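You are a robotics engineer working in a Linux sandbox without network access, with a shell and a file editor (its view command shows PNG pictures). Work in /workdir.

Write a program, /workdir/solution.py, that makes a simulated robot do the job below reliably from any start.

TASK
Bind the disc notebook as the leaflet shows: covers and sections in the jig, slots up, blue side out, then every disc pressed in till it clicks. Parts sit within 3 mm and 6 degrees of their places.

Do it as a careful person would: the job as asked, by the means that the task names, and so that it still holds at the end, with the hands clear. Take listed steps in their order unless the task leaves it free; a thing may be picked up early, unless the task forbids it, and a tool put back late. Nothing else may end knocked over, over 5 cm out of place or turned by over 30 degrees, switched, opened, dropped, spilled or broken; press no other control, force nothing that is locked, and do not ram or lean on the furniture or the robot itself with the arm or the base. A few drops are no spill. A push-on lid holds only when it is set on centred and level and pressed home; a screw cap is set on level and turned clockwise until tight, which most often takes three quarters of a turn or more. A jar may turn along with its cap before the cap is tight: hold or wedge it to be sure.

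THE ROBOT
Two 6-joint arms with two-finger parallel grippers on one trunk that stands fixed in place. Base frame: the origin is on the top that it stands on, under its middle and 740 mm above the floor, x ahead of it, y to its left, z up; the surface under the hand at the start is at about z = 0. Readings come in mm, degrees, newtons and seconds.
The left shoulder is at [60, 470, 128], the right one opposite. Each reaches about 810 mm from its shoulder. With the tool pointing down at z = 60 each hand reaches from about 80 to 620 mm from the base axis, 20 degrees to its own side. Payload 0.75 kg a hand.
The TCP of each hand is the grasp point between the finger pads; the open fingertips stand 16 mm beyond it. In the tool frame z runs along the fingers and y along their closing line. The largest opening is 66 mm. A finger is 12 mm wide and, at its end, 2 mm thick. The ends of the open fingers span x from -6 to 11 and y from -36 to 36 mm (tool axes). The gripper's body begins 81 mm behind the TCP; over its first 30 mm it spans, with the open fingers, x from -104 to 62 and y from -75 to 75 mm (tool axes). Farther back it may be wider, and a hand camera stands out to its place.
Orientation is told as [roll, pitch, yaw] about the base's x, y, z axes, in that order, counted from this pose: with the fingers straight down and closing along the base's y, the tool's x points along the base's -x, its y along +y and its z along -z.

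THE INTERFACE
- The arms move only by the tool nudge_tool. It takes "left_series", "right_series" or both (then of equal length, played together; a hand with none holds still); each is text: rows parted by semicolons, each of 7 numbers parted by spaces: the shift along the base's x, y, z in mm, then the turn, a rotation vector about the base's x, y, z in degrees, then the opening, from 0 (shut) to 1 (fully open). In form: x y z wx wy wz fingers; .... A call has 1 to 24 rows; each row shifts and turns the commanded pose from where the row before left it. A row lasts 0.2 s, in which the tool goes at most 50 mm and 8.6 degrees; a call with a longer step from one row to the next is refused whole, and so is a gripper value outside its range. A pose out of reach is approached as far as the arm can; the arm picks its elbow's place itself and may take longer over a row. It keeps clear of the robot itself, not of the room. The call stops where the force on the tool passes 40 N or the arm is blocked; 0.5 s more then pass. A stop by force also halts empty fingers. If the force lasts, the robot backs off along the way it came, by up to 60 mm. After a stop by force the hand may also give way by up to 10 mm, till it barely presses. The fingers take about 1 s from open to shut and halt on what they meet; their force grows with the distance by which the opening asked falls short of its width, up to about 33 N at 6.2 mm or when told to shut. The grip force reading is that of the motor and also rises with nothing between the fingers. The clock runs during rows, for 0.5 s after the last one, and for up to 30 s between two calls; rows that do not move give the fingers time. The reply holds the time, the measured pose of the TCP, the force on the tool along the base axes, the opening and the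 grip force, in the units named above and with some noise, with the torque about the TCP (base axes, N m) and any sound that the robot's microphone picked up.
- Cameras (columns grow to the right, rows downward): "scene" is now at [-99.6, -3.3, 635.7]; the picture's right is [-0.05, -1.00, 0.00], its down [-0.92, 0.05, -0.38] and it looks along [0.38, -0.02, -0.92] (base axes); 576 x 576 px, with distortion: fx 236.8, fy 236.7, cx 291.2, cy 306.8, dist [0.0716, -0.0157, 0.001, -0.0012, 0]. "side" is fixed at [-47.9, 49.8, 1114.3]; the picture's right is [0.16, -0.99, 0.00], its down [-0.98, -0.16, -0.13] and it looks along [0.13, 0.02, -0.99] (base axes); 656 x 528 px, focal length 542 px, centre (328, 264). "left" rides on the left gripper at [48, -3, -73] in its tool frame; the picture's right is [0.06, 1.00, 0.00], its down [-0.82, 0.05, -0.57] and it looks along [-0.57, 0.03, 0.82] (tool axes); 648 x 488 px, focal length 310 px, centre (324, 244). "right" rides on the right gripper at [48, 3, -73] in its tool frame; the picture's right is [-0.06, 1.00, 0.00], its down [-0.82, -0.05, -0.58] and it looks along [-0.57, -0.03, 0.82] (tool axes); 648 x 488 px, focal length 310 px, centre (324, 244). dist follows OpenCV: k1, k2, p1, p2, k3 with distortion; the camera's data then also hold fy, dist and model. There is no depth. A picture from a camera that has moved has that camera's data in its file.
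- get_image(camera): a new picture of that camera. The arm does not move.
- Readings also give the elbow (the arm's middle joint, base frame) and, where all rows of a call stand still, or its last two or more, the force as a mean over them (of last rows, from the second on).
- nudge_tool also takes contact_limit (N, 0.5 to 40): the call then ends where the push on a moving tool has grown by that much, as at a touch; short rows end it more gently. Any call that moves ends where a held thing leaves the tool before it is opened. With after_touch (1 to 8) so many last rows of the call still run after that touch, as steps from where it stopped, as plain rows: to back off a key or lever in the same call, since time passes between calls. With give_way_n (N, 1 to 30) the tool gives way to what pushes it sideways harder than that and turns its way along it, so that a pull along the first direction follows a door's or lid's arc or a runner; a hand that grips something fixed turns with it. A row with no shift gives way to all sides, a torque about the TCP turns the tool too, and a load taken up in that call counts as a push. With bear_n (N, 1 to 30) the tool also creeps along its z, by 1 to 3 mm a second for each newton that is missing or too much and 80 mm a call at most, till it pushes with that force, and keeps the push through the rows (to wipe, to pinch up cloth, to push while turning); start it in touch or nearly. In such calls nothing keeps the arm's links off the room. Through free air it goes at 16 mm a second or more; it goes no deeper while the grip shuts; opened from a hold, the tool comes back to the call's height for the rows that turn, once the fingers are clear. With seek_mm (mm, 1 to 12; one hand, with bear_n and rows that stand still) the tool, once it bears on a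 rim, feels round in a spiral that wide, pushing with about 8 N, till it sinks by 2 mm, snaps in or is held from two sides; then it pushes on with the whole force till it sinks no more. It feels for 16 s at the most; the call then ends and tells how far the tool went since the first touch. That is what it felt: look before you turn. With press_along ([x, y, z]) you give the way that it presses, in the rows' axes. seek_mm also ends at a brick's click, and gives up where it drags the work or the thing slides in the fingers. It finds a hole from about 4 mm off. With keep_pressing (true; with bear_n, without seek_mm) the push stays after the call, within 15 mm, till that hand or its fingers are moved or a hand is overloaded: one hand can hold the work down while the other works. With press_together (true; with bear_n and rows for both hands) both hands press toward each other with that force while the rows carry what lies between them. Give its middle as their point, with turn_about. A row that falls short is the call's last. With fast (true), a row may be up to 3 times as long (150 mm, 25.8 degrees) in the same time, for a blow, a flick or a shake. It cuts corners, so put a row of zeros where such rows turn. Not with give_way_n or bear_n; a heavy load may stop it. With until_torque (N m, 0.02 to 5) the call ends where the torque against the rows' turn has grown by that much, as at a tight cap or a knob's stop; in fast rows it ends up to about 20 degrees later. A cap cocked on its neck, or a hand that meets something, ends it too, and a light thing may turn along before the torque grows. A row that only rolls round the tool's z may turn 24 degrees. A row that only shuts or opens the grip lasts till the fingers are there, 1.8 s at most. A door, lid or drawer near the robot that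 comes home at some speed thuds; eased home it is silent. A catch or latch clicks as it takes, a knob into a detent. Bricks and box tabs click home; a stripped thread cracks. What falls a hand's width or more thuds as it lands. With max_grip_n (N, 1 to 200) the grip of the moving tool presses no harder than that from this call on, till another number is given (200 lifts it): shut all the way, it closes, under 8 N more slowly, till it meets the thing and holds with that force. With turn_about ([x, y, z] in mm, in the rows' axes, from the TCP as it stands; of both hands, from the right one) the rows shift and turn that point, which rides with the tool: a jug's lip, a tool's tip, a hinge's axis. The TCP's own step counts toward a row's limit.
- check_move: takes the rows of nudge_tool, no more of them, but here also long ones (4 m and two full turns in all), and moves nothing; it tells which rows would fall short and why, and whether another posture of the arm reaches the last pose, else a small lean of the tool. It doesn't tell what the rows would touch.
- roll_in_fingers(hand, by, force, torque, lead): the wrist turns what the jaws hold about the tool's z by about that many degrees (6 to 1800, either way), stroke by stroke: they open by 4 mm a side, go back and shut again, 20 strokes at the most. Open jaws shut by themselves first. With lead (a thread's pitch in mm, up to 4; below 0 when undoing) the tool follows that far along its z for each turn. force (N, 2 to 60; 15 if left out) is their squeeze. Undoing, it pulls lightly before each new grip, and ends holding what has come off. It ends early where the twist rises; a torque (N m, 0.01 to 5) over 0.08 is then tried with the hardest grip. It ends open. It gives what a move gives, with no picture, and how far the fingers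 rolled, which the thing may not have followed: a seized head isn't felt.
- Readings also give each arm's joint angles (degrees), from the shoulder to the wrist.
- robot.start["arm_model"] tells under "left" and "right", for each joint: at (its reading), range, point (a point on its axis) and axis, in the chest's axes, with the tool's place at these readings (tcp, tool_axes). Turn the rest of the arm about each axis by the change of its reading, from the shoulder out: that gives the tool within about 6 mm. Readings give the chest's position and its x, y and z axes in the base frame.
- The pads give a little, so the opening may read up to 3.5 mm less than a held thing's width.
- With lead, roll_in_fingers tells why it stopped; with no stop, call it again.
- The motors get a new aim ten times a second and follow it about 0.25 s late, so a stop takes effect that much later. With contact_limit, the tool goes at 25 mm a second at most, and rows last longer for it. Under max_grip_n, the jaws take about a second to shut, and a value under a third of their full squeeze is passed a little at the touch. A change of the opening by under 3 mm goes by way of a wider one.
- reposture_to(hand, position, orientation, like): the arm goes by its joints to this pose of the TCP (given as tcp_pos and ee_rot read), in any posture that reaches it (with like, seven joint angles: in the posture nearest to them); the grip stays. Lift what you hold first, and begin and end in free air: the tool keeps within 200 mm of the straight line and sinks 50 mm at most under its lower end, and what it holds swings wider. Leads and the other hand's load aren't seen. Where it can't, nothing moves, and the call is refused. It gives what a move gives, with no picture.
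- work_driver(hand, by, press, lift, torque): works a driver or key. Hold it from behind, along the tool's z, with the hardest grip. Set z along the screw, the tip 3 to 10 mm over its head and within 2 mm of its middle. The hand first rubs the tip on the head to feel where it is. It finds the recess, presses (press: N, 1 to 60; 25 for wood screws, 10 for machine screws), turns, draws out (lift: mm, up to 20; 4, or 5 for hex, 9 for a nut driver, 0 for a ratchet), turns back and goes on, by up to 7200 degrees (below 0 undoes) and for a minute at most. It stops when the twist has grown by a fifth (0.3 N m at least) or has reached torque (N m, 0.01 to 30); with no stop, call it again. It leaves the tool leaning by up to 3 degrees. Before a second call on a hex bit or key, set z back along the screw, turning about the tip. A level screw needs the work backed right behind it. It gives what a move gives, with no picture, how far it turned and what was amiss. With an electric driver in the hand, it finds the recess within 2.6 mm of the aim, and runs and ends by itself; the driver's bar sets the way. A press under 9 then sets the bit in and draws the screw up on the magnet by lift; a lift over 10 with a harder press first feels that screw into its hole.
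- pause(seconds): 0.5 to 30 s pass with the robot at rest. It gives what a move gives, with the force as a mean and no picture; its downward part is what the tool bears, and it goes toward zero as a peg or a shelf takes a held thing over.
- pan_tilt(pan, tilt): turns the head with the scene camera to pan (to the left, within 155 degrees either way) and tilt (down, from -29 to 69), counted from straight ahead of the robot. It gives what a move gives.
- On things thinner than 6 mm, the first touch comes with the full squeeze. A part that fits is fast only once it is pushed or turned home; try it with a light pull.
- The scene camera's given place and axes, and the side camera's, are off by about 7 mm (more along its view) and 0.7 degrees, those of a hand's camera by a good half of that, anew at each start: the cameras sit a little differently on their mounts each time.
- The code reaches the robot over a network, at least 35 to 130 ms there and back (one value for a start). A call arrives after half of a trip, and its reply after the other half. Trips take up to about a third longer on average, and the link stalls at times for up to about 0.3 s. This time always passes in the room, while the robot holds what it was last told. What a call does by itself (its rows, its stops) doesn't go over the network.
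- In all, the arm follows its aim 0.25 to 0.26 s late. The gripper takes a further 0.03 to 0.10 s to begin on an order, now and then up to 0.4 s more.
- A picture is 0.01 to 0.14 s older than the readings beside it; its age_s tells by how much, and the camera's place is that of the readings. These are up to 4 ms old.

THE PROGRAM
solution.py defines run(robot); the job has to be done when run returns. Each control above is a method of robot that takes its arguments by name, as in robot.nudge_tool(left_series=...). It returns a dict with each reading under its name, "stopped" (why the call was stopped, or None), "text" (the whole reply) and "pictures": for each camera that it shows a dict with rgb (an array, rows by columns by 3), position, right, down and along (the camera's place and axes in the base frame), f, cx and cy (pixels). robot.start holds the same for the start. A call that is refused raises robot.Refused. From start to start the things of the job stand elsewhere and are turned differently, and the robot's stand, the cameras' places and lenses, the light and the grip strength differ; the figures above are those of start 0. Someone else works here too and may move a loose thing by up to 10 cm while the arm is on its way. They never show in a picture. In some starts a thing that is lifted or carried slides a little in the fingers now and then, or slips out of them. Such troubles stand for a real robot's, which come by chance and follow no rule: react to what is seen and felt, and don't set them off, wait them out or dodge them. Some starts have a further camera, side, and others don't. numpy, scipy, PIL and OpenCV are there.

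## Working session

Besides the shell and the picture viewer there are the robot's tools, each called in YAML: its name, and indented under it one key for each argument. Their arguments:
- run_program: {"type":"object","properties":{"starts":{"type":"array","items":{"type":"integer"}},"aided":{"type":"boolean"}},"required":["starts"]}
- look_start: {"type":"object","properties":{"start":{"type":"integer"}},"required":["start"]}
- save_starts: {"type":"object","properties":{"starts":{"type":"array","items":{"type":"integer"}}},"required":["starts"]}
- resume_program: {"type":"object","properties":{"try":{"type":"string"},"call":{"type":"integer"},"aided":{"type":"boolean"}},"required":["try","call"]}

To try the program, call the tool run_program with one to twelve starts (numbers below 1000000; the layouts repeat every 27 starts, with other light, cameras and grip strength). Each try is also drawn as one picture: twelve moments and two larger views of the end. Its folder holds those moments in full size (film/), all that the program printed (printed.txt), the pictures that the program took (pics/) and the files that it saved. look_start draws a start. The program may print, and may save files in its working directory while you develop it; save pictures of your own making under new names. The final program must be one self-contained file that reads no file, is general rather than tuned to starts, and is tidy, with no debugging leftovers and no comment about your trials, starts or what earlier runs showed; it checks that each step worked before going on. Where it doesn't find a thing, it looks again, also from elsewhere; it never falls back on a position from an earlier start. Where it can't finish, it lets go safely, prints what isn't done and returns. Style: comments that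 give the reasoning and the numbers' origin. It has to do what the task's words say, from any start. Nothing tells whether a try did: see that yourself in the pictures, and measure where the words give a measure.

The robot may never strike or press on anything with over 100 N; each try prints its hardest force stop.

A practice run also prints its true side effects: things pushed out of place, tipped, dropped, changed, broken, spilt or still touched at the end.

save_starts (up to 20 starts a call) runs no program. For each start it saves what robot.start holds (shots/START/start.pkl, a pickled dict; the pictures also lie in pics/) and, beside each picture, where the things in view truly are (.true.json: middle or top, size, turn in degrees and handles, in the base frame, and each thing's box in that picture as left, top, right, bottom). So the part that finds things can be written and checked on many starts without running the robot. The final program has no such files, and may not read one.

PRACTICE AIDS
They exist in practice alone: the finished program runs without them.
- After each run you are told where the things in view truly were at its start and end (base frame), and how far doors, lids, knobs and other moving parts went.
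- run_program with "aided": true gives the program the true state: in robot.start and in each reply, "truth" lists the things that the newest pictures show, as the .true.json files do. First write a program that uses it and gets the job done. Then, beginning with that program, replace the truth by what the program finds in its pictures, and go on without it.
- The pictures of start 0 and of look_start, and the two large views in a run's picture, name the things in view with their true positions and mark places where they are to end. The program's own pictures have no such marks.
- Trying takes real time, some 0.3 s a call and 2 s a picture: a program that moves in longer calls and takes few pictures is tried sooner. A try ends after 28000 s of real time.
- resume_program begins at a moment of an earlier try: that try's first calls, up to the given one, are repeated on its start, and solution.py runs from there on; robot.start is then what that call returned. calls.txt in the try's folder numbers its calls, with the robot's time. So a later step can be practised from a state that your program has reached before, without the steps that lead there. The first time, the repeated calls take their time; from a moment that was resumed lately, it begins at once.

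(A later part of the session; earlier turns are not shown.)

```bash
cd /workdir && cat src/b_things.py src/c_scene.py
```

```text
# -------------------------------------------------------------------- things
# Sizes are measured on the parts themselves. The jig's frame lies on the table under its middle:
# x along the slot, y across it, z up.

PLATE = (125.0, 45.0, 10.0)         # half length, half width and top of the jig's base plate
SLOT = (89.8, 12.6, 53.0)           # half length, half width and top of the slot's straight part
MOUTH = (94.7, 17.5, 65.5)          # the same where the lead-ins end, at the jig's top
WALL = (101.6, 24.5)                # half length and half width over the walls
SCREWS = np.array([(a * 114.2, b * 31.9, 11.6) for a in (1, -1) for b in (1, -1)])
SCREW_RADIUS = 4.0
FLOOR = 12.0                        # the slot's floor

SHEET_HALF, SHEET_HEIGHT = 89.0, 100.0
NOTCHES = 25.0 * np.arange(-3, 4)   # the seven slots along a sheet's top edge
# The leaflet's steps 2 to 6, from the back of the notebook to its front, with their thickness.
SHEETS = {'black': 2.0, 'yellow': 6.0, 'white': 6.0, 'pink': 6.0, 'blue': 2.0}
TOP = FLOOR + SHEET_HEIGHT          # the sheets' top edges, in the jig and in the rack alike
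RACK_PITCH = 45.0                   # the spacing of the rack's bays

DISC_RADIUS, DISC_THICKNESS = 18.0, 5.0
DISC_HEIGHT, SEAT = 32.0, TOP + 7   # a disc's middle in the stand, and at the bottom of a notch
# The stand's pockets: a row of four and a row of three, with the discs' axes along the rows.
POCKETS = np.array([(x, -35.0, DISC_HEIGHT) for x in (-60, -20, 20, 60)]
                   + [(x, 35.0, DISC_HEIGHT) for x in (-40, 0, 40)])
STAND = (85.0, 62.0, 22.0)          # half length, half width and top of the stand


def jig_shape():
    (px, py, pz), (sx, sy, sz), (mx, my, top), (wx, wy) = PLATE, SLOT, MOUTH, WALL
    edges, solids = [], [box((-px, px), (-py, py), (0, pz))]
    for a in (1, -1):
        solids.append(solid([(a * x, y, z) for y in (wy, -wy)
                             for x, z in ((sx, pz), (wx, pz), (wx, top), (mx, top), (sx, sz))]))
        solids.append(solid([(x, a * y, z) for x in (sx, -sx)
                             for y, z in ((sy, pz), (wy, pz), (wy, top), (my, top), (sy, sz))]))
        edges += [[(a * x, -y, z), (a * x, y, z)]
                  for x, y, z in (PLATE, (wx, wy, top), (mx, wy, top), (wx, wy, pz), (sx, wy, sz))]
        edges += [[(-x, a * y, z), (x, a * y, z)] for x, y, z in (PLATE, (sx, wy, top), (sx, my, top), (wx, wy, pz))]
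        for b in (1, -1):
            corners = [(wx, wy, pz), (wx, wy, top), (mx, wy, top), (sx, wy, sz), (sx, wy, top), (sx, my, top),
                       SLOT, (sx, sy, sz - 20)]
            edges += path(np.array(corners) * (a, b, 1))
    for screw in SCREWS:
        edges += path(screw + ring(SCREW_RADIUS, 8))
    return Shape(edges, solids)


def finger_shape():
    """The outline of the open fingers, in the tool frame: tip, far edge and near edge."""
    edges = []
    for s in (-1, 1):
        edges += [[(7.75, s * 33, TIP), (-2.3, s * 33, TIP)], [(-2.3, s * 33, TIP), (-9.5, s * 33, TIP - 45)],
                  [(7.75, s * 34, TIP), (13.5, s * 39.3, TIP - 22)]]
    return Shape(edges, spacing=1.0)


def sheets_shape(places):
    """Parallel sheets (colour: its y), from the middle of their slotted edges: x along these, z up."""
    edges, solids = [], []
    stops = np.r_[-SHEET_HALF, NOTCHES, SHEET_HALF]
    for colour, middle in places.items():
        faces = middle - SHEETS[colour] / 2, middle + SHEETS[colour] / 2
        solids.append(box((-SHEET_HALF, SHEET_HALF), faces, (-SHEET_HEIGHT, 0)))
        for y in faces:
            edges += [[(a + 1, y, 0), (b - 1, y, 0)] for a, b in zip(stops, stops[1:])]
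            edges += path([(-SHEET_HALF, y, -3), (-SHEET_HALF, y, -SHEET_HEIGHT), (SHEET_HALF, y, -SHEET_HEIGHT),
                           (SHEET_HALF, y, -3)])
    return Shape(edges, solids, spacing=3.0)


class DiscShape(Shape):
    """A disc about its x axis. Its rim is rounded, so only its silhouette has firm edges."""

    def __init__(self):
        circle, half = np.roll(ring(DISC_RADIUS - 0.3, 24), 1, axis=1), np.array([DISC_THICKNESS / 2 - 0.2, 0, 0])
        super().__init__(path(circle + half) + path(circle - half), [solid(np.r_[circle + half, circle - half])])
        rim = np.repeat(circle[:-1], 2, axis=0) + np.tile([0.4 * half, -0.4 * half], (24, 1))
        self.points = np.r_[self.points, rim]
        self.directions = np.r_[self.directions, np.tile([1.0, 0, 0], (len(rim), 1))]

    def outline(self, view, T, others=()):
        seen, pixels, normals = super().outline(view, T, others)
        hull = cv2.convexHull(view.project(carry(T, self.points)).astype(np.float32))
        on = np.array([cv2.pointPolygonTest(hull, tuple(map(float, p)), True) < 0.3 for p in pixels], bool)
        return seen[on], pixels[on], normals[on]


JIG = jig_shape()
DISC = DiscShape()
DISC_CROWN = lattice([0], (-8, -4, 0, 4, 8), (11, 14))           # points within a disc, clear of the stand
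SHEET = {colour: sheets_shape({colour: 0}) for colour in SHEETS}
TABS = lattice(np.r_[-84, NOTCHES[1:] - 12.5, 84], [0], [0])      # a sheet's top edge between its notches
RACK_BODY = box((-70, 70), (-115, 115), (0, 42))
STAND_BODY = box((-STAND[0], STAND[0]), (-STAND[1], STAND[1]), (0, STAND[2] + 2))
FINGERS = finger_shape()
# A finger's extent along the tool's x, and outward from its pad, at its tip and at its root.
FINGER_SECTIONS = [((-2.3, 7.75), (0, 1.5), TIP), ((-25, 29), (0, 21), TIP - 80)]
GRIPPER_BODY = box((-104, 75), (-75, 75), (-220, -70))


# ------------------------------------------------------------ finding things

def colour_maps(view):
    """For each colour of the job, how well each pixel has it, from 0 to 1.

    Hue and saturation are taken after scaling the channels so that the table's wood, the commonest
    warm colour around the robot's foot, has its usual tint; that removes the camera's colour cast.
    """
    rgb = cv2.GaussianBlur(view.rgb.astype(np.float32), (0, 0), 0.6) + 1
    pixels = view.project(lattice(np.arange(0, 400, 8), np.arange(-400, 401, 8), [0]))
    some = at_pixels(rgb, pixels[view.shows(pixels)])
    green, blue = some[:, 1] / some[:, 0], some[:, 2] / some[:, 0]
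    woody = (green > 0.62) & (green < 0.95) & (blue > 0.35) & (blue < green - 0.12) & (some[:, 0] > 60)
    wood = np.median(some[woody], 0) if woody.sum() > 50 else np.array([160.0, 128, 88])
    rgb *= (np.array([1.0, 0.80, 0.55]) / wood).astype(np.float32)
    hue, saturation, value = cv2.split(cv2.cvtColor(rgb, cv2.COLOR_RGB2HSV))

    def rising(x, low, high):
        return np.clip((x - low) / (high - low), 0, 1)

    def near(middle, width):
        return rising(np.abs((hue - middle + 180) % 360 - 180), width + 6, width)

    lit = rising(value, 0.15, 0.3)
    return {
        'red': near(5, 11) * rising(saturation, 0.5, 0.65) * lit,
        'pink': near(335, 18) * rising(saturation, 0.15, 0.3) * lit,
        'yellow': near(54, 9) * rising(saturation, 0.38, 0.5) * lit,
        'blue': near(215, 22) * rising(saturation, 0.35, 0.5) * lit,
        'white': rising(saturation, 0.22, 0.14) * rising(value, 0.75, 1.0),
        'black': rising(value + 0.5 * saturation, 0.8, 0.55),
        'wood': near(33, 9) * rising(saturation, 0.25, 0.35) * rising(saturation, 0.8, 0.7) * rising(value, 0.2, 0.4),
        'steel': rising(saturation, 0.3, 0.18) * rising(value, 0.3, 0.45),
        'dark': rising(value, 0.6, 0.15),
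    }


def spread_out(grid, points):
    """Model points at each (x, y, yaw) of the grid: an array of grid by points by 3."""
    c, s = np.cos(np.radians(grid[:, 2:])), np.sin(np.radians(grid[:, 2:]))
    x, y, z = np.asarray(points, float).T
    return np.stack([grid[:, :1] + c * x - s * y, grid[:, 1:2] + s * x + c * y, np.tile(z, (len(grid), 1))], -1)


def search(score, xs, ys, yaws, keep=1):
    """The best distinct (x, y, yaw) on a grid, each refined, as (score, place) from the best down."""
    grid = np.stack(np.meshgrid(xs, ys, yaws, indexing='ij'), -1).reshape(-1, 3).astype(float)
    scores = np.concatenate([score(grid[k:k + 4000]) for k in range(0, len(grid), 4000)])
    steps = np.array([axis[1] - axis[0] if len(axis) > 1 else 0 for axis in (xs, ys, yaws)], float)
    nearby = lattice(*[(0, -1, 1, -2, 2)] * 3) * steps
    found = []
    for _ in range(keep):
        place = grid[np.argmax(scores)]
        scores[np.linalg.norm(grid[:, :2] - place[:2], axis=1) < 15] = -np.inf
        for size in (0.5, 0.25, 0.1):
            trial = place + nearby * size
            results = score(trial)
            place = trial[np.argmax(results)]
        found.append((float(results.max()), place))
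    return sorted(found, key=lambda item: -item[0])


def around(T, shift, angle):
    """Axes for a search within `shift` mm and `angle` degrees of a pose."""
    steps = np.arange(-shift, shift + 1, 4 if shift < 50 else 6)
    return T[0, 3] + steps, T[1, 3] + steps, yaw_of(T) + np.arange(-angle, angle + 1, 2 if shift < 50 else 4)


def colour_score(view, groups):
    """Score function from (map, model points, weight) groups: the weighted means of the maps there."""
    def score(grid):
        total = 0
        for image, points, weight in groups:
            pixels = view.project(spread_out(grid, points))
            shown = view.shows(pixels, 0)
            # Points out of sight count as nothing only once most of them are.
            total = total + weight * (at_pixels(image, pixels) * shown).sum(1) / np.maximum(shown.sum(1), 0.6 * len(points))
        return total
    return score


def edge_evidence(view, shape, T):
    """Mean contrast across the shape's edges, each point capped so that no single edge decides."""
    seen, pixels, normals = shape.outline(view, T)
    if len(seen) < 0.25 * len(shape.points):
        return 0.0
    return float(np.mean(np.minimum(find_edges(view, pixels, normals, 1)[1], 0.8)))


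def jig_score(view, maps, rise=0.0):
    """Score function for the jig: a dark slot within a wooden rim, and four bright screws."""
    along, up = np.linspace(-80, 80, 9), (0, 0, rise)
    dark = cv2.GaussianBlur(maps['dark'], (0, 0), 1.0)
    rim = np.r_[lattice(along, (-21, 21), [MOUTH[2]]), lattice((-99, 99), (-15, 0, 15), [MOUTH[2]])] + up
    plate = lattice((-115, 115), (-20, 0, 20), [PLATE[2]]) + up
    size = view.focal[0] / view.T[2, 3]     # pixels per mm, roughly
    spots = cv2.GaussianBlur(maps['steel'], (0, 0), 3 * size) - cv2.GaussianBlur(maps['steel'], (0, 0), 8 * size)
    return colour_score(view, [(dark, lattice(along, [0], [45]) + up, 1.5), (dark, rim, -1.5),
                               (maps['wood'], rim, 0.7), (maps['wood'], plate, 0.3), (spots, SCREWS + up, 3.0)])


def jig_candidates(view):
    """Poses of the jig in a wide view, likeliest first."""
    score = jig_score(view, colour_maps(view))
    found = []
    for fit, (x, y, yaw) in search(score, np.arange(50, 420, 7), np.arange(-250, 251, 10), np.arange(0, 180, 6), 6):
        # The slot's dark part shifts with the light, so the edges get several starts across it.
        for across in (-8, 0, 8):
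            T = upright(x, y, 0, yaw) @ pose((0, across, 0))
            T = track([view], JIG, T, (30, 30, 4, 0.5, 0.5, 10), (4, 3, 2, 1.5)).T
            found.append((edge_evidence(view, JIG, T) + 0.2 * fit, T))
    distinct = []
    for _, T in sorted(found, key=lambda item: -item[0]):
        if all(np.linalg.norm(T[:2, 3] - other[:2, 3]) > 40 for other in distinct):
            distinct.append(T)
    return distinct


def find_stand(views, pockets, near=None):
    """The disc stand, by the red discs in the given pockets. Returns its pose and how red these are (0 to 1).

    The pockets repeat every 40 mm, so red counts against a pose wherever that has no disc: in the
    gaps, in the empty pockets and beyond the rows' ends.
    """
    reds = [cv2.GaussianBlur(cv2.dilate(colour_maps(view)['red'], np.ones((2, 2))), (0, 0),
                             2.5 * view.focal[0] / view.T[2, 3]) for view in views]      # by about 2.5 mm
    spots = np.array([(0, 0, 14), (0, -10, 10), (0, 10, 10), (0, 0, 4)])
    vacant = np.r_[np.delete(POCKETS, pockets, 0), POCKETS[[0, 4]] - (40, 0, 0), POCKETS[[3, 6]] + (40, 0, 0)]
    on = (POCKETS[pockets][:, None] + spots).reshape(-1, 3)
    off = np.r_[(vacant[:, None] + spots[1:3]).reshape(-1, 3),
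                (POCKETS[:, None] + [(-20, 0, 8), (20, 0, 8)]).reshape(-1, 3)]

    def tally(grid, points):
        """For each place of the grid, the sum of red over the points in sight, and their number."""
        red = count = 0
        for view, image in zip(views, reds):
            pixels = view.project(spread_out(grid, points))
            shown = view.shows(pixels, 0)
            red, count = red + (at_pixels(image, pixels) * shown).sum(1), count + shown.sum(1)
        return red, count

    def score(grid):
        # In the whole table, only places near something red are worth the full test.
        worth = tally(grid, on[:1])[0] > (0.15 if near is None else -1)
        result, (red, count) = np.full(len(grid), -1e3), tally(grid[worth], on)
        result[worth] = red - 0.3 * count - 1.2 * tally(grid[worth], off)[0]
        return result

    axes = (np.arange(-40, 420, 8), np.arange(-440, 441, 8), np.arange(0, 360, 6)) if near is None else around(*near)
    _, place = search(score, *axes, keep=3)[0]
    red, count = tally(place[None], on)
    return upright(place[0], place[1], 0, place[2]), float(red[0] / max(count[0], len(spots)))


def find_rack(view, colours, bays=None, near=None):
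    """The rack, by the coloured top edges of the sheets in it.

    Its frame has x along the sheets and y across the bays. Without `bays` (colour: bay number, -2
    to 2) every order of the colours is tried. Returns its pose, the bays and the score (0 to 1).
    """
    maps = colour_maps(view)
    # Black and white are common in the room as well, so they say less.
    weights = np.array([0.4 if colour in ('black', 'white') else 1.0 for colour in colours])
    stack = np.dstack([cv2.GaussianBlur(maps[colour], (0, 0), 0.8) for colour in colours]) * weights / weights.sum()
    along = np.linspace(-80, 80, 6)
    on = lattice(along, [0], (TOP - 2, TOP - 12))
    off = np.r_[lattice(along, [0], [TOP + 12]), lattice((-98, 98), [0], (TOP - 2, TOP - 12))]
    points = np.concatenate([np.r_[on, off] + (0, RACK_PITCH * bay, 0) for bay in range(-2, 3)])
    signs = np.r_[np.full(len(on), 1 / len(on)), np.full(len(off), -0.8 / len(off))]
    orders = np.array([[bays[colour] + 2 for colour in colours]] if bays
                      else list(itertools.permutations(range(5), len(colours))))

    def by_order(grid):
        pixels = view.project(spread_out(grid, points))
        values = at_pixels(stack, pixels) * view.shows(pixels, 0)[..., None]
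        fits = np.einsum('gbpc,p->gbc', values.reshape(len(grid), 5, len(signs), -1), signs)
        return fits[:, orders, np.arange(len(colours))].sum(-1)

    if near is None:
        axes = np.arange(0, 400, 8), np.arange(-400, 401, 12), np.arange(0, 360 if bays else 180, 5)
        coloured = stack[..., weights == 1].sum(-1)
        coloured = cv2.dilate(coloured, np.ones((7, 7))) > 0.5 / weights.sum()
        middles = lattice([0], RACK_PITCH * np.arange(-2, 3), [TOP - 5])

        def score(grid):
            # Only places with a strong colour in some bay are worth the full test.
            worth = at_pixels(coloured, view.project(spread_out(grid, middles))).sum(1) >= min(2, len(colours))
            result = np.full(len(grid), -1.0)
            result[worth] = by_order(grid[worth]).max(1) if worth.any() else 0
            return result
    else:
        axes = around(*near)

        def score(grid):
            return by_order(grid).max(1)
    fit, place = search(score, *axes, keep=4)[0]
    order = orders[np.argmax(by_order(place[None])[0])] - 2
    return upright(place[0], place[1], 0, place[2]), dict(zip(colours, order.tolist())), fit


def colour_at(views, colour, points, hidden_by=()):
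    """How well the model points that the views show have a colour, from 0 to 1."""
    values = [[]]
    for view in views:
        pixels = view.project(points)
        seen = view.shows(pixels) & ~blocked(points, view.T[:3, 3], hidden_by)
        values.append(at_pixels(colour_maps(view)[colour], pixels[seen]))
    values = np.concatenate(values)
    return float(values.mean()) if len(values) else 0.0


def find_pack(view, jig, front, last, discs=()):
    """The middle of the white section's top edge, as x and y in the jig's frame, and a score.

    Across the slot it lies between a step to pink and a step to yellow; along it, the notches are
    dark lines. Only steps count, since the discs tint and shade the sheets. `last` is where it
    was, and `discs` are the poses of the discs that hide parts of it.
    """
    red, green, blue = cv2.split(2 * np.log(view.soft + 2))
    pink, yellow, light = np.clip(red - green, -0.2, 0.6), np.clip(green - blue, -0.2, 0.8), view.soft.max(2)
    lines = np.clip((cv2.GaussianBlur(light, (0, 0), 5) - cv2.GaussianBlur(light, (0, 0), 1.2)) / 2, -1, 1)
    solids = [solid for T in discs for solid in placed(T, DISC.solids)]

    def in_sight(xs):
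        points = carry(jig, lattice(xs, [last[1]], [TOP])[:, None] + lattice((-2, 2), (-5, 0, 5), [0])).reshape(-1, 3)
        seen = view.shows(view.project(points)) & ~blocked(points, view.T[:3, 3], solids)
        return xs[seen.reshape(len(xs), -1).all(1)]

    def mean(image, xs, ys, shifts):
        if len(xs) == 0:
            return np.zeros(len(shifts))
        return between_pixels(image, view.project(carry(jig, lattice(xs, ys, [TOP]) + shifts[:, None]))).mean(1)

    tabs, notches = in_sight((TABS[:, :1] + np.arange(-4, 5, 2)).ravel()), in_sight(NOTCHES)
    ys, step = lattice([last[0]], np.arange(-12, 12.01, 0.1), [0]), np.array([0.5, 1.2, 2.0])
    across = sum(mean(image, tabs, side * (3 + step), ys) - mean(image, tabs, side * (3 - step), ys)
                 for image, side in ((pink, front), (yellow, -front)))
    xs = lattice(np.arange(-4, 4.01, 0.1), [ys[np.argmax(across), 1]], [-1])
    along = mean(lines, notches, np.arange(-7, 8, 2), xs) - 0.01 * (xs[:, 0] - last[0]) ** 2
    return xs[np.argmax(along), :2], float(across.max())


def held_disc(view, tool, last):
    """The middle of the disc between the pads in the tool frame, or None. `last` is where it was.

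    The hand's camera lies in the disc's plane, so it sees a red bar whose two ends are tangents.
    """
    eye = carry(inverse(tool), view.T[:3, 3]) * (1, 0, 1)
    pads = np.array([PAD_X, 0, TIP - 2]) - eye
    angles = np.arctan2(pads[0], pads[2]) + np.radians(np.arange(-25, 25.01, 0.05))
    rays = np.column_stack([np.sin(angles), 0 * angles, np.cos(angles)])
    # A strip of the picture along the bar, 12 rows and 5 columns to the millimetre.
    across = np.arange(-3, 3.01, 0.2)
    points = eye + np.linalg.norm(pads) * rays[:, None] + lattice([0], across, [0])
    strip = between_pixels(view.soft, view.project(carry(tool, points)))
    # The disc's lit end has 0.6 by this measure and its shaded end 0.3; pink has up to 0.25 and wood 0.1.
    redness = np.log(strip[..., 0] + 1) - np.log(strip[..., 1:].max(2) + 1)
    redness = np.maximum(redness - np.interp(np.arange(len(rays)), (400, 600), (0.1, 0.25))[:, None], 0)
    # The rim mirrors what is behind it, and that has edges of its own. So each end is matched by its
    # whole outline: flat over 2 mm and then chamfered, with the redder side inward.
    slope = np.minimum(np.linalg.norm(np.roll(strip, 3, 0) - np.roll(strip, -3, 0), axis=2), 2.0)
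    fall = np.clip(np.roll(redness, 4, 0) - np.roll(redness, -4, 0), -0.3, 0.3)
    columns = np.arange(4, len(across) - 4)
    chamfer = np.round(12 * np.maximum(np.abs(across[columns]) - 1, 0)).astype(int)
    centres = lattice(PAD_X + np.arange(-14, 14, 0.2), [0], np.arange(TIP - 14, TIP + 16, 0.2))
    sight = centres - eye
    middle, half = np.arctan2(sight[:, 0], sight[:, 2]), np.arcsin(DISC_RADIUS / np.linalg.norm(sight, axis=1))
    # The red between the ends counts, and what is not red counts against; a long slide is unlikely.
    red = np.cumsum(np.clip((redness[:, np.abs(across) < 1.5].mean(1) - 0.08) / 0.08, -1, 1))
    score = -0.4 * np.log(1 + ((centres - last) ** 2).sum(1) / 4)
    filled = 0
    for way in (-1, 1):
        rows = np.clip(np.arange(len(rays))[:, None] - way * chamfer, 0, len(rays) - 1)
        match = np.max([(slope + 8 * way * fall)[rows, columns + shift].mean(1) for shift in range(-4, 5)], 0)
        score += np.interp(middle + way * half, angles, match)
        filled += way * np.interp(middle + way * half, angles, red)
    best = np.argmax(score + filled / 100)
    return centres[best] if filled[best] > 100 else None
```

```bash
cd /workdir && cat src/d_calib.py src/e_job.py
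```

```text
# --------------------------------------------------------------- calibration

def fit_mount(pictures, mount):
    """The hand camera's pose in the tool frame, from the outline of the open fingers.

    The fingers are dark and stand still in the picture, so the brightest value of each pixel over
    several pictures shows them on a clean, light ground.
    """
    view = View({**pictures[0], 'rgb': np.max([p['rgb'] for p in pictures], 0)}, mount)
    light = cv2.GaussianBlur(np.minimum(view.soft.max(2), 11), (0, 0), 1.5)
    _, pixels, normals = FINGERS.outline(view, np.eye(4))
    # Each normal is turned to point away from its own finger's axis.
    axis = view.project(FINGERS.points * [0, 1, 1] + [PAD_X, 0, -3])
    outward = normals * np.sign(((pixels - axis) * normals).sum(1, keepdims=True))
    shifts = lattice(*[np.arange(-15, 15.1, 1.5)] * 3)
    pixels = view.project(FINGERS.points + shifts[:, None])
    contrast = (at_pixels(light, pixels + 4 * outward) - at_pixels(light, pixels - 4 * outward)).mean(1)
    T = pose(shifts[np.argmax(contrast)])
    fit = track([view], FINGERS, T, (6, 6, 6, 0.3, 0.3, 0.3), (5, 3, 2, 2))
    note('mount', fit.share)
    return inverse(fit.T) @ mount


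def best_track(views, shape, starts, spread, kicks, enough, reaches=(8, 6, 4, 3, 2, 2), others=(), tries=60):
    """Track from several first guesses, then from kicks off the best one until the share is `enough`.

    Parallel edges a few millimetres apart trap a single fit; a kick of that size frees it.
    """
    best = max((track(views, shape, T, spread, reaches, others) for T in starts), key=lambda fit: fit.share)
    for kick in np.random.default_rng(0).normal(size=(tries, 6)):
        if best.share >= enough:
            break
        fit = track(views, shape, best.T @ twist(kick * kicks), spread, reaches, others)
        best = max(best, fit, key=lambda fit: fit.share)
    return best


def lock_on_jig(view, guess):
    """The jig's pose in a near view whose camera may be off by centimetres and degrees."""
    maps, steps = colour_maps(view), np.arange(-48, 49, 4)
    starts = [upright(x, y, rise, yaw) for rise in (-16, 0, 16)
              for _, (x, y, yaw) in search(jig_score(view, maps, rise), guess[0, 3] + steps, guess[1, 3] + steps,
                                           yaw_of(guess) + np.arange(-10, 11, 2), 2)]
    fit = best_track([view], JIG, starts, (20, 20, 20, 5, 5, 5), (6, 5, 8, 2.5, 2.5, 0.7), 0.8, tries=120)
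    return track([view], JIG, fit.T, (20, 20, 20, 5, 5, 5), (3, 2, 2))


def adjust(arms, sightings, jig):
    """Fit the arms' joint zeros, their cameras' aim and the jig's place to sightings of the jig.

    A sighting is (side, joint readings, the jig's pose in the camera, its covariance). The jig
    stands level on the table. Returns its pose and each sighting's misfit, in standard deviations.
    """
    tips = pose((0, 0, TIP))
    # Beside the picture's own doubt, the arm's flex differs a little from pose to pose.
    flex = np.diag([0.4, 0.4, 0.4, 0.15, 0.15, 0.15]) ** 2
    whiteners = [np.linalg.cholesky(np.linalg.inv(4 * s[3] + flex)).T for s in sightings]
    # Joint zeros may be off by degrees; the camera is tied to the fingertips by their outline.
    doubt = np.r_[np.full(6, 2.0), np.full(3, 0.3), np.full(3, 0.5)]

    def unpack(x):
        own = dict(zip(arms, x[3:].reshape(-1, 12)))
        mounts = {side: tips @ twist(own[side][6:]) @ inverse(tips) @ arms[side].fitted_mount for side in arms}
        return upright(x[0], x[1], 0, x[2]), own, mounts

    def misfits(x):
        T, own, mounts = unpack(x)
        return np.array([W @ gap(np.eye(4), inverse(T) @ arms[side].chain(q + own[side][:6])[0] @ mounts[side] @ seen)
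                         for W, (side, q, seen, _) in zip(whiteners, sightings)])

    first = np.r_[jig[:2, 3], yaw_of(jig), np.concatenate([np.r_[a.zeros, np.zeros(6)] for a in arms.values()])]
    x = least_squares(lambda x: np.r_[misfits(x).ravel(), (x[3:].reshape(-1, 12) / doubt).ravel(),
                                      (x[:3] - first[:3]) / (15, 15, 2)], first, loss='soft_l1', f_scale=2).x
    jig, own, mounts = unpack(x)
    for side, arm in arms.items():
        arm.zeros, arm.mount = own[side][:6], mounts[side]
    return jig, np.sqrt(np.mean(misfits(x) ** 2, 1))


# ------------------------------------------------------------------- the job

TRAVEL = 235.0      # TCP height for long moves: over the sheets, and the hand's body over the leaflet (265 mm)
CARRY = TOP + 22    # a carried sheet's lower edge
GRIP_DEPTH = 25.0   # how far the fingertips reach down a sheet: well past its notches, 11 mm deep
ROOMY = 168.0       # from this far off the base's axis the hand fits over a disc with little or no tilt
# The lean keeps the wrist within reach when a sheet is held high over the jig.
SHEET_GRIP = tips_at((0, 0, -GRIP_DEPTH), (-1, 0), 18)


def disc_grip(lean=0.0):
    """The fingertips go 2 mm past a disc's middle, and so stay 5 mm above the sheets."""
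    return tips_at((0, 0, -2), (0, 1), lean)


class Bench:
    """The two arms and what is known of the things on the table.

    The jig's frame is turned so that its x points to the rack's end of it, and the rack's x points
    the same way.
    """

    def __init__(self, robot):
        self.link = Link(robot)
        self.arms = {side: Arm(self.link, side) for side in ('left', 'right')}
        self.sightings = []
        self.jig = self.rack = self.stand = self.bays = self.sheet_side = self.disc_side = None
        self.front = None                       # the side of the jig (+1 or -1 along y) that blue will face
        self.watch = np.eye(4)                  # corrects the watching hand's camera to the jig
        self.stacked = []
        self.pockets = list(range(len(POCKETS)))
        self.bound = []
        self.slid = np.zeros(3)                 # how far the hand has slid the stand
        self.pack = np.zeros(2)                 # the white section's top edge in the jig's frame, as last seen
        self.source = None                      # the tool's pose where the held part was taken, and the lift that frees it
        self.last_pocket = None

    @property
    def sheet_arm(self):
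        return self.arms[self.sheet_side]

    @property
    def disc_arm(self):
        return self.arms[self.disc_side]

    @property
    def outward(self):
        """The jig's side (+1 or -1 along y) that is away from the robot."""
        return np.sign(self.jig[0, 1])

    def at_jig(self, position, ahead, lean=0.0):
        """A tool pose given in the jig's frame."""
        return self.jig @ tool_pose(position, ahead, lean)

    def rise(self, arm):
        """Straight up, until the hand and what it holds are above the sheets."""
        arm.move(raised(arm.planned(), max(TRAVEL - 12 - arm.planned()[2, 3], 0)), step=20)

    def park(self, arm):
        """Up, then out to the arm's own side, where it hides nothing from the head."""
        if arm.planned()[2, 3] < TRAVEL - 20:
            self.rise(arm)
        arm.move(tool_pose((260, 440 if arm.side == 'left' else -440, TRAVEL + 30), (1, 0)), step=45)

    def head_views(self):
        """The head's view straight ahead and, for as long as the caller goes on, to the sides."""
        for pan, tilt in ((0, 68), (30, 68), (-30, 68), (0, 55), (60, 68), (-60, 68)):
            if np.abs(np.subtract(self.link.now['head pan, tilt'], (pan, tilt))).max() > 2:
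                self.link.call('pan_tilt', pan=pan, tilt=tilt)
            yield View(self.link.picture('scene'))

    def survey(self):
        """Find the jig, the rack and the stand, and share out the work between the arms."""
        for arm in self.arms.values():
            arm.anchor()
            self.park(arm)
        for view in self.head_views():
            if self.jig is None:
                jig = jig_candidates(view)[0]
                self.jig = upright(*jig[:2, 3], 0, yaw_of(jig)) if edge_evidence(view, JIG, jig) > 0.47 else None
            if self.rack is None:
                rack, self.bays, fit = find_rack(view, list(SHEETS))
                self.rack = rack if fit > 0.4 else None
            if self.stand is None:
                stand, fit = find_stand([view], self.pockets)
                self.stand = stand if fit > 0.7 else None
            if not any(T is None for T in (self.jig, self.rack, self.stand)):
                break
        else:
            raise Unfinished('the jig, the sheets and the discs were not all found')
        self.sheet_side, self.disc_side = ('left', 'right')[::1 if self.rack[1, 3] > self.stand[1, 3] else -1]
        if carry(inverse(self.jig), self.rack[:3, 3])[0] < 0:
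            self.jig = self.jig @ upright(0, 0, 0, 180)
        if self.rack[:3, 0] @ self.jig[:3, 0] < 0:
            self.rack = self.rack @ upright(0, 0, 0, 180)
            self.bays = {colour: -bay for colour, bay in self.bays.items()}

    def sight_jig(self, arm, goal):
        """Look at the jig from a pose, and keep the sighting if its edges fit."""
        arm.move(goal)
        view = arm.look()
        fit = lock_on_jig(view, self.jig)
        note('sight', fit.share)
        if fit.share > 0.68:
            self.sightings.append((arm.side, arm.joints(), inverse(view.T) @ fit.T, fit.covariance))

    def calibrate(self, arm, end, first_picture):
        """Look at the jig from several poses over the arm's own end of it (+1 or -1 along x)."""
        pictures = [first_picture, self.link.picture(arm.side)]
        arm.move(self.at_jig((end * 150, 0, TRAVEL + 15), (-end, 0)), step=45)
        pictures.append(self.link.picture(arm.side))
        arm.move(self.at_jig((end * 90, 0, 220), (-end, 0)))
        pictures.append(self.link.picture(arm.side))
        arm.mount = arm.fitted_mount = fit_mount(pictures, arm.mount)
        outward = self.outward
        # Place along and across the jig, height, swing to the side and lean: like the poses of the work.
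        looks = [self.at_jig((end * along, outward * across, z), (-end, outward * sideways), lean)
                 for along, across, z, sideways, lean in
                 ((90, 0, 220, 0, 0), (110, 30, 190, -0.25, 10), (70, 0, 175, 0.25, -8), (140, 15, 190, 0, 24),
                  (60, 20, 185, -0.1, 0), (85, 0, 175, 0.1, 5))]
        if arm is self.disc_arm:
            looks += [self.at_jig((end * along, outward * across, z), (0, outward))
                      for along, across, z in ((40, 0, 200), (-40, 10, 180), (0, 25, 170))]
        for rise in (0, 12, 24):
            for goal in looks:
                self.sight_jig(arm, raised(goal, rise))
            while self.sightings:
                self.jig, misfit = adjust(self.arms, self.sightings, self.jig)
                note('jig', self.jig[:2, 3], yaw_of(self.jig), misfit, arm.zeros, gap(arm.fitted_mount, arm.mount))
                if misfit.max() < 2.5:
                    break
                del self.sightings[np.argmax(misfit)]
            if sum(side == arm.side for side, *_ in self.sightings) >= len(looks) - 1:
                arm.move(self.at_jig((end * 200, outward * 15, 230), (-end, 0)))
                return
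        raise Unfinished(f'the {arm.side} hand did not get a clear sight of the jig')
```

```bash
cd /workdir && cat src/f_sheets.py
```

```text
    # ---------------------------------------------------------------- sheets

    def in_rack(self):
        return [colour for colour in SHEETS if colour not in self.stacked]

    def bay(self, colour):
        return self.rack @ pose((0, RACK_PITCH * self.bays[colour], TOP))

    def sight_sheet(self, colour):
        """Look at a sheet in the rack from both sides. Returns its pose, or None if it is not there."""
        arm, left, views, starts = self.sheet_arm, self.in_rack(), [], [raised(self.rack, TOP)]
        for side in (18, -18):
            arm.move(self.bay(colour) @ tool_pose((60, side, 83), (-1, 0)))
            views.append(arm.look())
            starts.append(raised(find_rack(views[-1], left, self.bays, (self.rack, 24, 8))[0], TOP))
        # The sheets as a whole give the rack's place; one may then lean by 2 degrees in its bay.
        whole = best_track(views, sheets_shape({c: RACK_PITCH * self.bays[c] for c in left}), starts,
                           (6, 6, 0.4, 0.3, 0.3, 3), (3, 3, 0, 0, 0, 1), 0.8, tries=10,
                           others=placed(self.rack, [RACK_BODY]))
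        note('rack', whole.T[:3, 3], yaw_of(whole.T), whole.share)
        if whole.share < 0.45:
            return None
        self.rack = upright(*whole.T[:2, 3], 0, yaw_of(whole.T))
        others = placed(self.rack, [RACK_BODY]) + [solid for c in left if c != colour
                                                   for solid in placed(self.bay(c), SHEET[c].solids)]
        fit = best_track(views, SHEET[colour], [self.bay(colour)], (3, 3, 0.15, 2, 0.3, 0.7), (2, 2, 0, 1, 0, 0.3),
                         0.85, others=others, tries=12)
        match = colour_at(views, colour, carry(fit.T, TABS))
        note(colour, gap(np.eye(4), inverse(self.bay(colour)) @ fit.T), fit.share, match)
        if fit.share < 0.55 or match < 0.3:
            return None
        if self.front is None:
            cover = self.bay('blue')
            side = np.sign(carry(inverse(cover), views[0].T[:3, 3])[1])
            face = carry(cover, lattice(np.arange(-80, 81, 10), [1.5 * side], (-15, -25, -35)))
            between = [solid for c in left for solid in placed(self.bay(c), SHEET[c].solids)]
            self.front = side if colour_at(views[:1], 'blue', face, between) > 0.4 else -side
            note('front', self.front, colour_at(views[:1], 'blue', face, between))
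        return upright(*fit.T[:2, 3], TOP, yaw_of(fit.T))

    def seek_rack(self):
        """Find the rack again, from the head, after someone has moved it."""
        self.park(self.sheet_arm)
        for view in self.head_views():
            rack, _, fit = find_rack(view, self.in_rack(), self.bays, (self.rack, 120, 40))
            note('seek rack', rack[:2, 3], yaw_of(rack), fit)
            if fit > 0.35:
                self.rack = rack
                break
        self.sheet_arm.move(self.rack @ tool_pose((60, 0, TRAVEL), (-1, 0)), step=45)

    def find_sheet(self, colour):
        self.sheet_arm.opening = FULL_OPENING
        for _ in range(4):
            sheet = self.sight_sheet(colour)
            if sheet is not None:
                return sheet
            self.seek_rack()
        raise Unfinished(f'the {colour} sheet was not found')

    def hover_over_sheet(self, colour):
        """Bring the open fingers just above a sheet in the rack. Returns the pose in which to grip it."""
        arm = self.sheet_arm
        for _ in range(4):
            sheet = self.find_sheet(colour)
            arm.opening = 36            # passes between the neighbours, 45 mm to either side
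            arm.move(raised(sheet, GRIP_DEPTH + 42) @ SHEET_GRIP)
            arm.settle(raised(sheet, GRIP_DEPTH + 14) @ SHEET_GRIP, 1.0)
            view = arm.look()
            fit = track([view], SHEET[colour], sheet, (1, 2, 1, 2, 0.5, 0.7), others=placed(self.rack, [RACK_BODY]))
            note('last look', gap(sheet, fit.T), fit.share, colour_at([view], colour, carry(fit.T, TABS)))
            if fit.share > 0.4 and colour_at([view], colour, carry(fit.T, TABS)) > 0.3:
                return sheet @ SHEET_GRIP
            arm.move(raised(sheet, 90) @ SHEET_GRIP)
        raise Unfinished(f'the {colour} sheet was not where it had been seen')

    def take_sheet(self, colour):
        arm = self.sheet_arm
        for _ in range(3):
            grip = self.hover_over_sheet(colour)
            if arm.lower(grip, step=10) and arm.take(SHEETS[colour]):
                note('taken', gap(grip, arm.pose()), arm.held_width)
                self.source = grip, CARRY - FLOOR
                arm.move(raised(grip, 45), raised(grip, CARRY - FLOOR), step=25)
                return
            note('missed', arm.reading('opening'))
            arm.grip(36)
            arm.move(raised(grip, 90))
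        raise Unfinished(f'the {colour} sheet could not be gripped')

    def take_post(self):
        """Put the disc hand where its camera sees the jig's front, and tie that camera to the jig."""
        arm, side = self.disc_arm, self.front
        arm.move(self.at_jig((-200, 150 * side, 230), (4, -3 * side), 10),
                 self.at_jig((-200, 150 * side, 115), (4, -3 * side), 27))
        fit = best_track([arm.look()], JIG, [self.jig], (5, 5, 5, 1.5, 1.5, 1.5), (3, 3, 3, 0.5, 0.5, 0.5), 0.72,
                         tries=20)
        note('post', gap(self.jig, fit.T), fit.share)
        self.watch = self.jig @ inverse(fit.T) if fit.share > 0.55 else np.eye(4)

    def watching(self):
        view = self.disc_arm.look()
        view.T = self.watch @ view.T
        return view

    def watch_sheet(self, view, colour, starts, spread, kicks):
        """Track a sheet at the jig in a picture from the watching hand."""
        return best_track([view], SHEET[colour], starts, spread, kicks, 0.85, tries=25,
                          others=self.sheet_arm.solids()[:2] + placed(self.jig, JIG.solids))

    def shows_face(self, view, colour):
        """Whether the foremost sheet in the jig has this colour, judged above the jig's wall."""
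        face = lattice(np.arange(-70, 71, 10), [0], (-18, -26, -34))
        return colour_at([view], colour, carry(self.in_slot(0, FLOOR), face)) > 0.5

    def sheet_grip(self, colour, grip):
        """The tool's pose on the held sheet as it is now: it can slide and turn between the pads."""
        expected = self.sheet_arm.pose() @ inverse(grip)
        starts = [expected @ twist((0, 0, -slide, 0, tilt, 0)) for slide in (0, 7, 14, 21) for tilt in (0, -6, 6)]
        fit = self.watch_sheet(self.watching(), colour, starts, (10, 0.8, 10, 0.8, 10, 0.8), (5, 0, 5, 0, 5, 0))
        change = gap(np.eye(4), inverse(expected) @ fit.T)
        note('in hand', change, fit.share)
        return inverse(twist(change * (1, 0, 1, 0, 1, 0))) @ grip if fit.share > 0.6 else grip

    def in_slot(self, y, z, lean=0.0):
        """A sheet's pose with its lower edge at y (toward the front) and z, leaning back by `lean`."""
        return self.jig @ pose((0, self.front * y, z), turn((self.front * lean, 0, 0))) @ pose((0, 0, SHEET_HEIGHT))

    def insert_sheet(self, colour):
        """Carry the held sheet to the jig and set it in front of the others."""
        arm, thickness, grip = self.sheet_arm, SHEETS[colour], SHEET_GRIP
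        behind = sum(SHEETS[c] for c in self.stacked)
        tight, room = behind + thickness / 2 - SLOT[1], 2 * SLOT[1] - behind - thickness
        if behind:
            # It is let go where the rear fingertip is still above the sheets behind it.
            y, lean, drop = tight + min(0.7 * room, 6.5), 0.7, GRIP_DEPTH + 1
        else:
            # The first cover is too thin to stand, so it is left leaning on the rear wall.
            y, lean, drop = tight + 4.5, 3.5, 2
        # Across first and then along the slot, which keeps well away from the robot's post.
        along = max(carry(inverse(self.jig), arm.pose()[:3, 3])[0], 150)
        above = self.in_slot(tight + 9, CARRY)
        arm.move(above @ pose((along, 0, 0)) @ grip, above @ grip, step=25)
        for _ in range(3):
            grip = self.sheet_grip(colour, grip)
            arm.settle(self.in_slot(tight + 9, TOP + 8) @ grip, 1.0)
            if arm.lower(self.in_slot(tight + 8, TOP - 14) @ grip, 9):
                arm.move(self.in_slot(y + 1, MOUTH[2] + 16) @ grip, step=12)
                grip = self.sheet_grip(colour, grip)
                arm.settle(self.in_slot(y, MOUTH[2] + 7) @ grip)
                depth = carry(grip, (PAD_X, 0, TIP))[2] + GRIP_DEPTH if behind else 0
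                arm.lower(self.in_slot(y, FLOOR + drop - depth, lean) @ grip)
                low = carry(arm.pose() @ inverse(grip), (0, 0, -SHEET_HEIGHT))[2]
                note('lowered', gap(arm.planned(), arm.pose()), arm.reading('contact_force'), low)
                if low < SLOT[2] - 5:
                    self.stacked.append(colour)
                    arm.grip(thickness + 7)
                    arm.move(raised(arm.planned(), GRIP_DEPTH + 22), step=10)
                    return
            note('held up')
            arm.move(raised(arm.planned(), CARRY - carry(arm.planned() @ inverse(grip), (0, 0, -SHEET_HEIGHT))[2]),
                     above @ grip, step=15)
        raise Unfinished(f'the {colour} sheet would not go into the jig')

    def square_up(self, y):
        """Pinch the sheets in the jig together, which stands them upright with their middle at y."""
        arm = self.sheet_arm
        pinch = self.in_slot(y, FLOOR) @ SHEET_GRIP
        arm.opening = FULL_OPENING
        arm.move(raised(pinch, 50))
        arm.lower(raised(pinch, 8), 9)
        arm.settle(pinch, 0.5)
        arm.grip(0)
        note('pinch', arm.reading('opening'), gap(pinch, arm.pose()))
        arm.grip(sum(SHEETS[c] for c in self.stacked) + 24)
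        arm.move(raised(pinch, 55), step=12)

    def press_sheet(self, top):
        """Push down a sheet that has stuck, with the shut fingertips across its top edge. Returns the height felt."""
        arm = self.sheet_arm
        x, y, _ = carry(inverse(self.jig) @ top, (12.5, 0, 0))
        press = self.jig @ tips_at((x, y, TOP), (0, self.outward))
        height = top[2, 3] - TOP + 15
        arm.opening = 0
        arm.move(raised(arm.planned(), height), raised(press, height + 10))
        arm.settle(raised(press, height))
        arm.push(raised(press, -16), step=4)        # about 12 N
        felt = carry(arm.pose(), (PAD_X, 0, TIP))[2]
        note('felt', felt)
        arm.move(raised(press, 45), step=12)
        return felt

    def seat_sheet(self, colour):
        """Square up the pack, and see that its newest sheet is down and leaves the way in free."""
        pack = sum(SHEETS[c] for c in self.stacked)
        middle = 0.0 if len(self.stacked) == len(SHEETS) else pack / 2 - SLOT[1] + 0.8
        y = middle + (pack - SHEETS[colour]) / 2
        felt_down = False
        for _ in range(5):
            if len(self.stacked) > 1:
                self.square_up(middle)
            starts = [self.in_slot(y + dy, FLOOR + dz, lean) for dy, lean in ((0, 0), (3, 6), (0, -5))
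                      for dz in (0, 8, 18)]
            view = self.watching()
            fit = self.watch_sheet(view, colour, starts, (0.7, 3, 5, 3, 1, 0.5), (0, 2, 4, 2, 0, 0))
            seen = fit.share > 0.5 and self.shows_face(view, colour)
            _, top_y, top_z = carry(inverse(self.jig), fit.T[:3, 3])
            note('seated', self.front * top_y - y, top_z, fit.share, seen)
            tr(self, 'cover', 0); tr(self, 'section', 0)
            # The camera gives the height to about 3 mm; where it is in doubt, the touch decides.
            if seen and top_z > TOP + (8 if felt_down else 3.5):
                felt_down = self.press_sheet(fit.T) < TOP + 3
            elif seen and (self.front * top_y < y + 5 or colour == 'blue'):
                return
            elif len(self.stacked) == 1:
                self.square_up(middle - 2)
        raise Unfinished(f'the {colour} sheet does not stand in its place')

    def centre_pack(self):
        """Stand the white section over the slot's middle, since the discs take their places from it."""
        arm, aim = self.sheet_arm, 0.0
        for attempt in range(4):
            arm.opening = FULL_OPENING
            arm.move(self.at_jig((85, 0, 190), (-1, 0)))
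            (_, y), fit = find_pack(arm.look(), self.jig, self.front, self.pack)
            y *= self.front
            note('pack', y, fit)
            if fit > 0.4 and abs(y) < 1.3 + 0.3 * attempt:
                return
            aim = np.clip(aim - 0.3 * y, -2.5, 2.5)
            self.square_up(aim)

    def place_sheet(self, colour):
        """Bring a sheet from the rack into the jig, starting afresh if the hand is stopped or loses it."""
        arm = self.sheet_arm
        for _ in range(4):
            try:
                if not arm.held_width:
                    self.take_sheet(colour)
                self.insert_sheet(colour)
            except Blocked:
                note('blocked')
                self.rise(arm)
            except Slipped:
                note('slipped')
                # It falls straight down: into the jig, or back into its bay, where the next try looks for it.
                self.rise(arm)
                if self.shows_face(self.watching(), colour):
                    self.stacked.append(colour)
            if colour in self.stacked:
                return
        raise Unfinished(f'the {colour} sheet could not be brought into the jig')

    def stack_sheets(self):
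        if self.front is None:
            self.find_sheet(next(iter(SHEETS)))     # this also tells which way the blue side faces
            self.take_post()
        for colour in self.in_rack():
            self.place_sheet(colour)
            self.seat_sheet(colour)
            checkpoint(self, colour)
        self.centre_pack()
        self.park(self.sheet_arm)
        checkpoint(self, 'centred')
```

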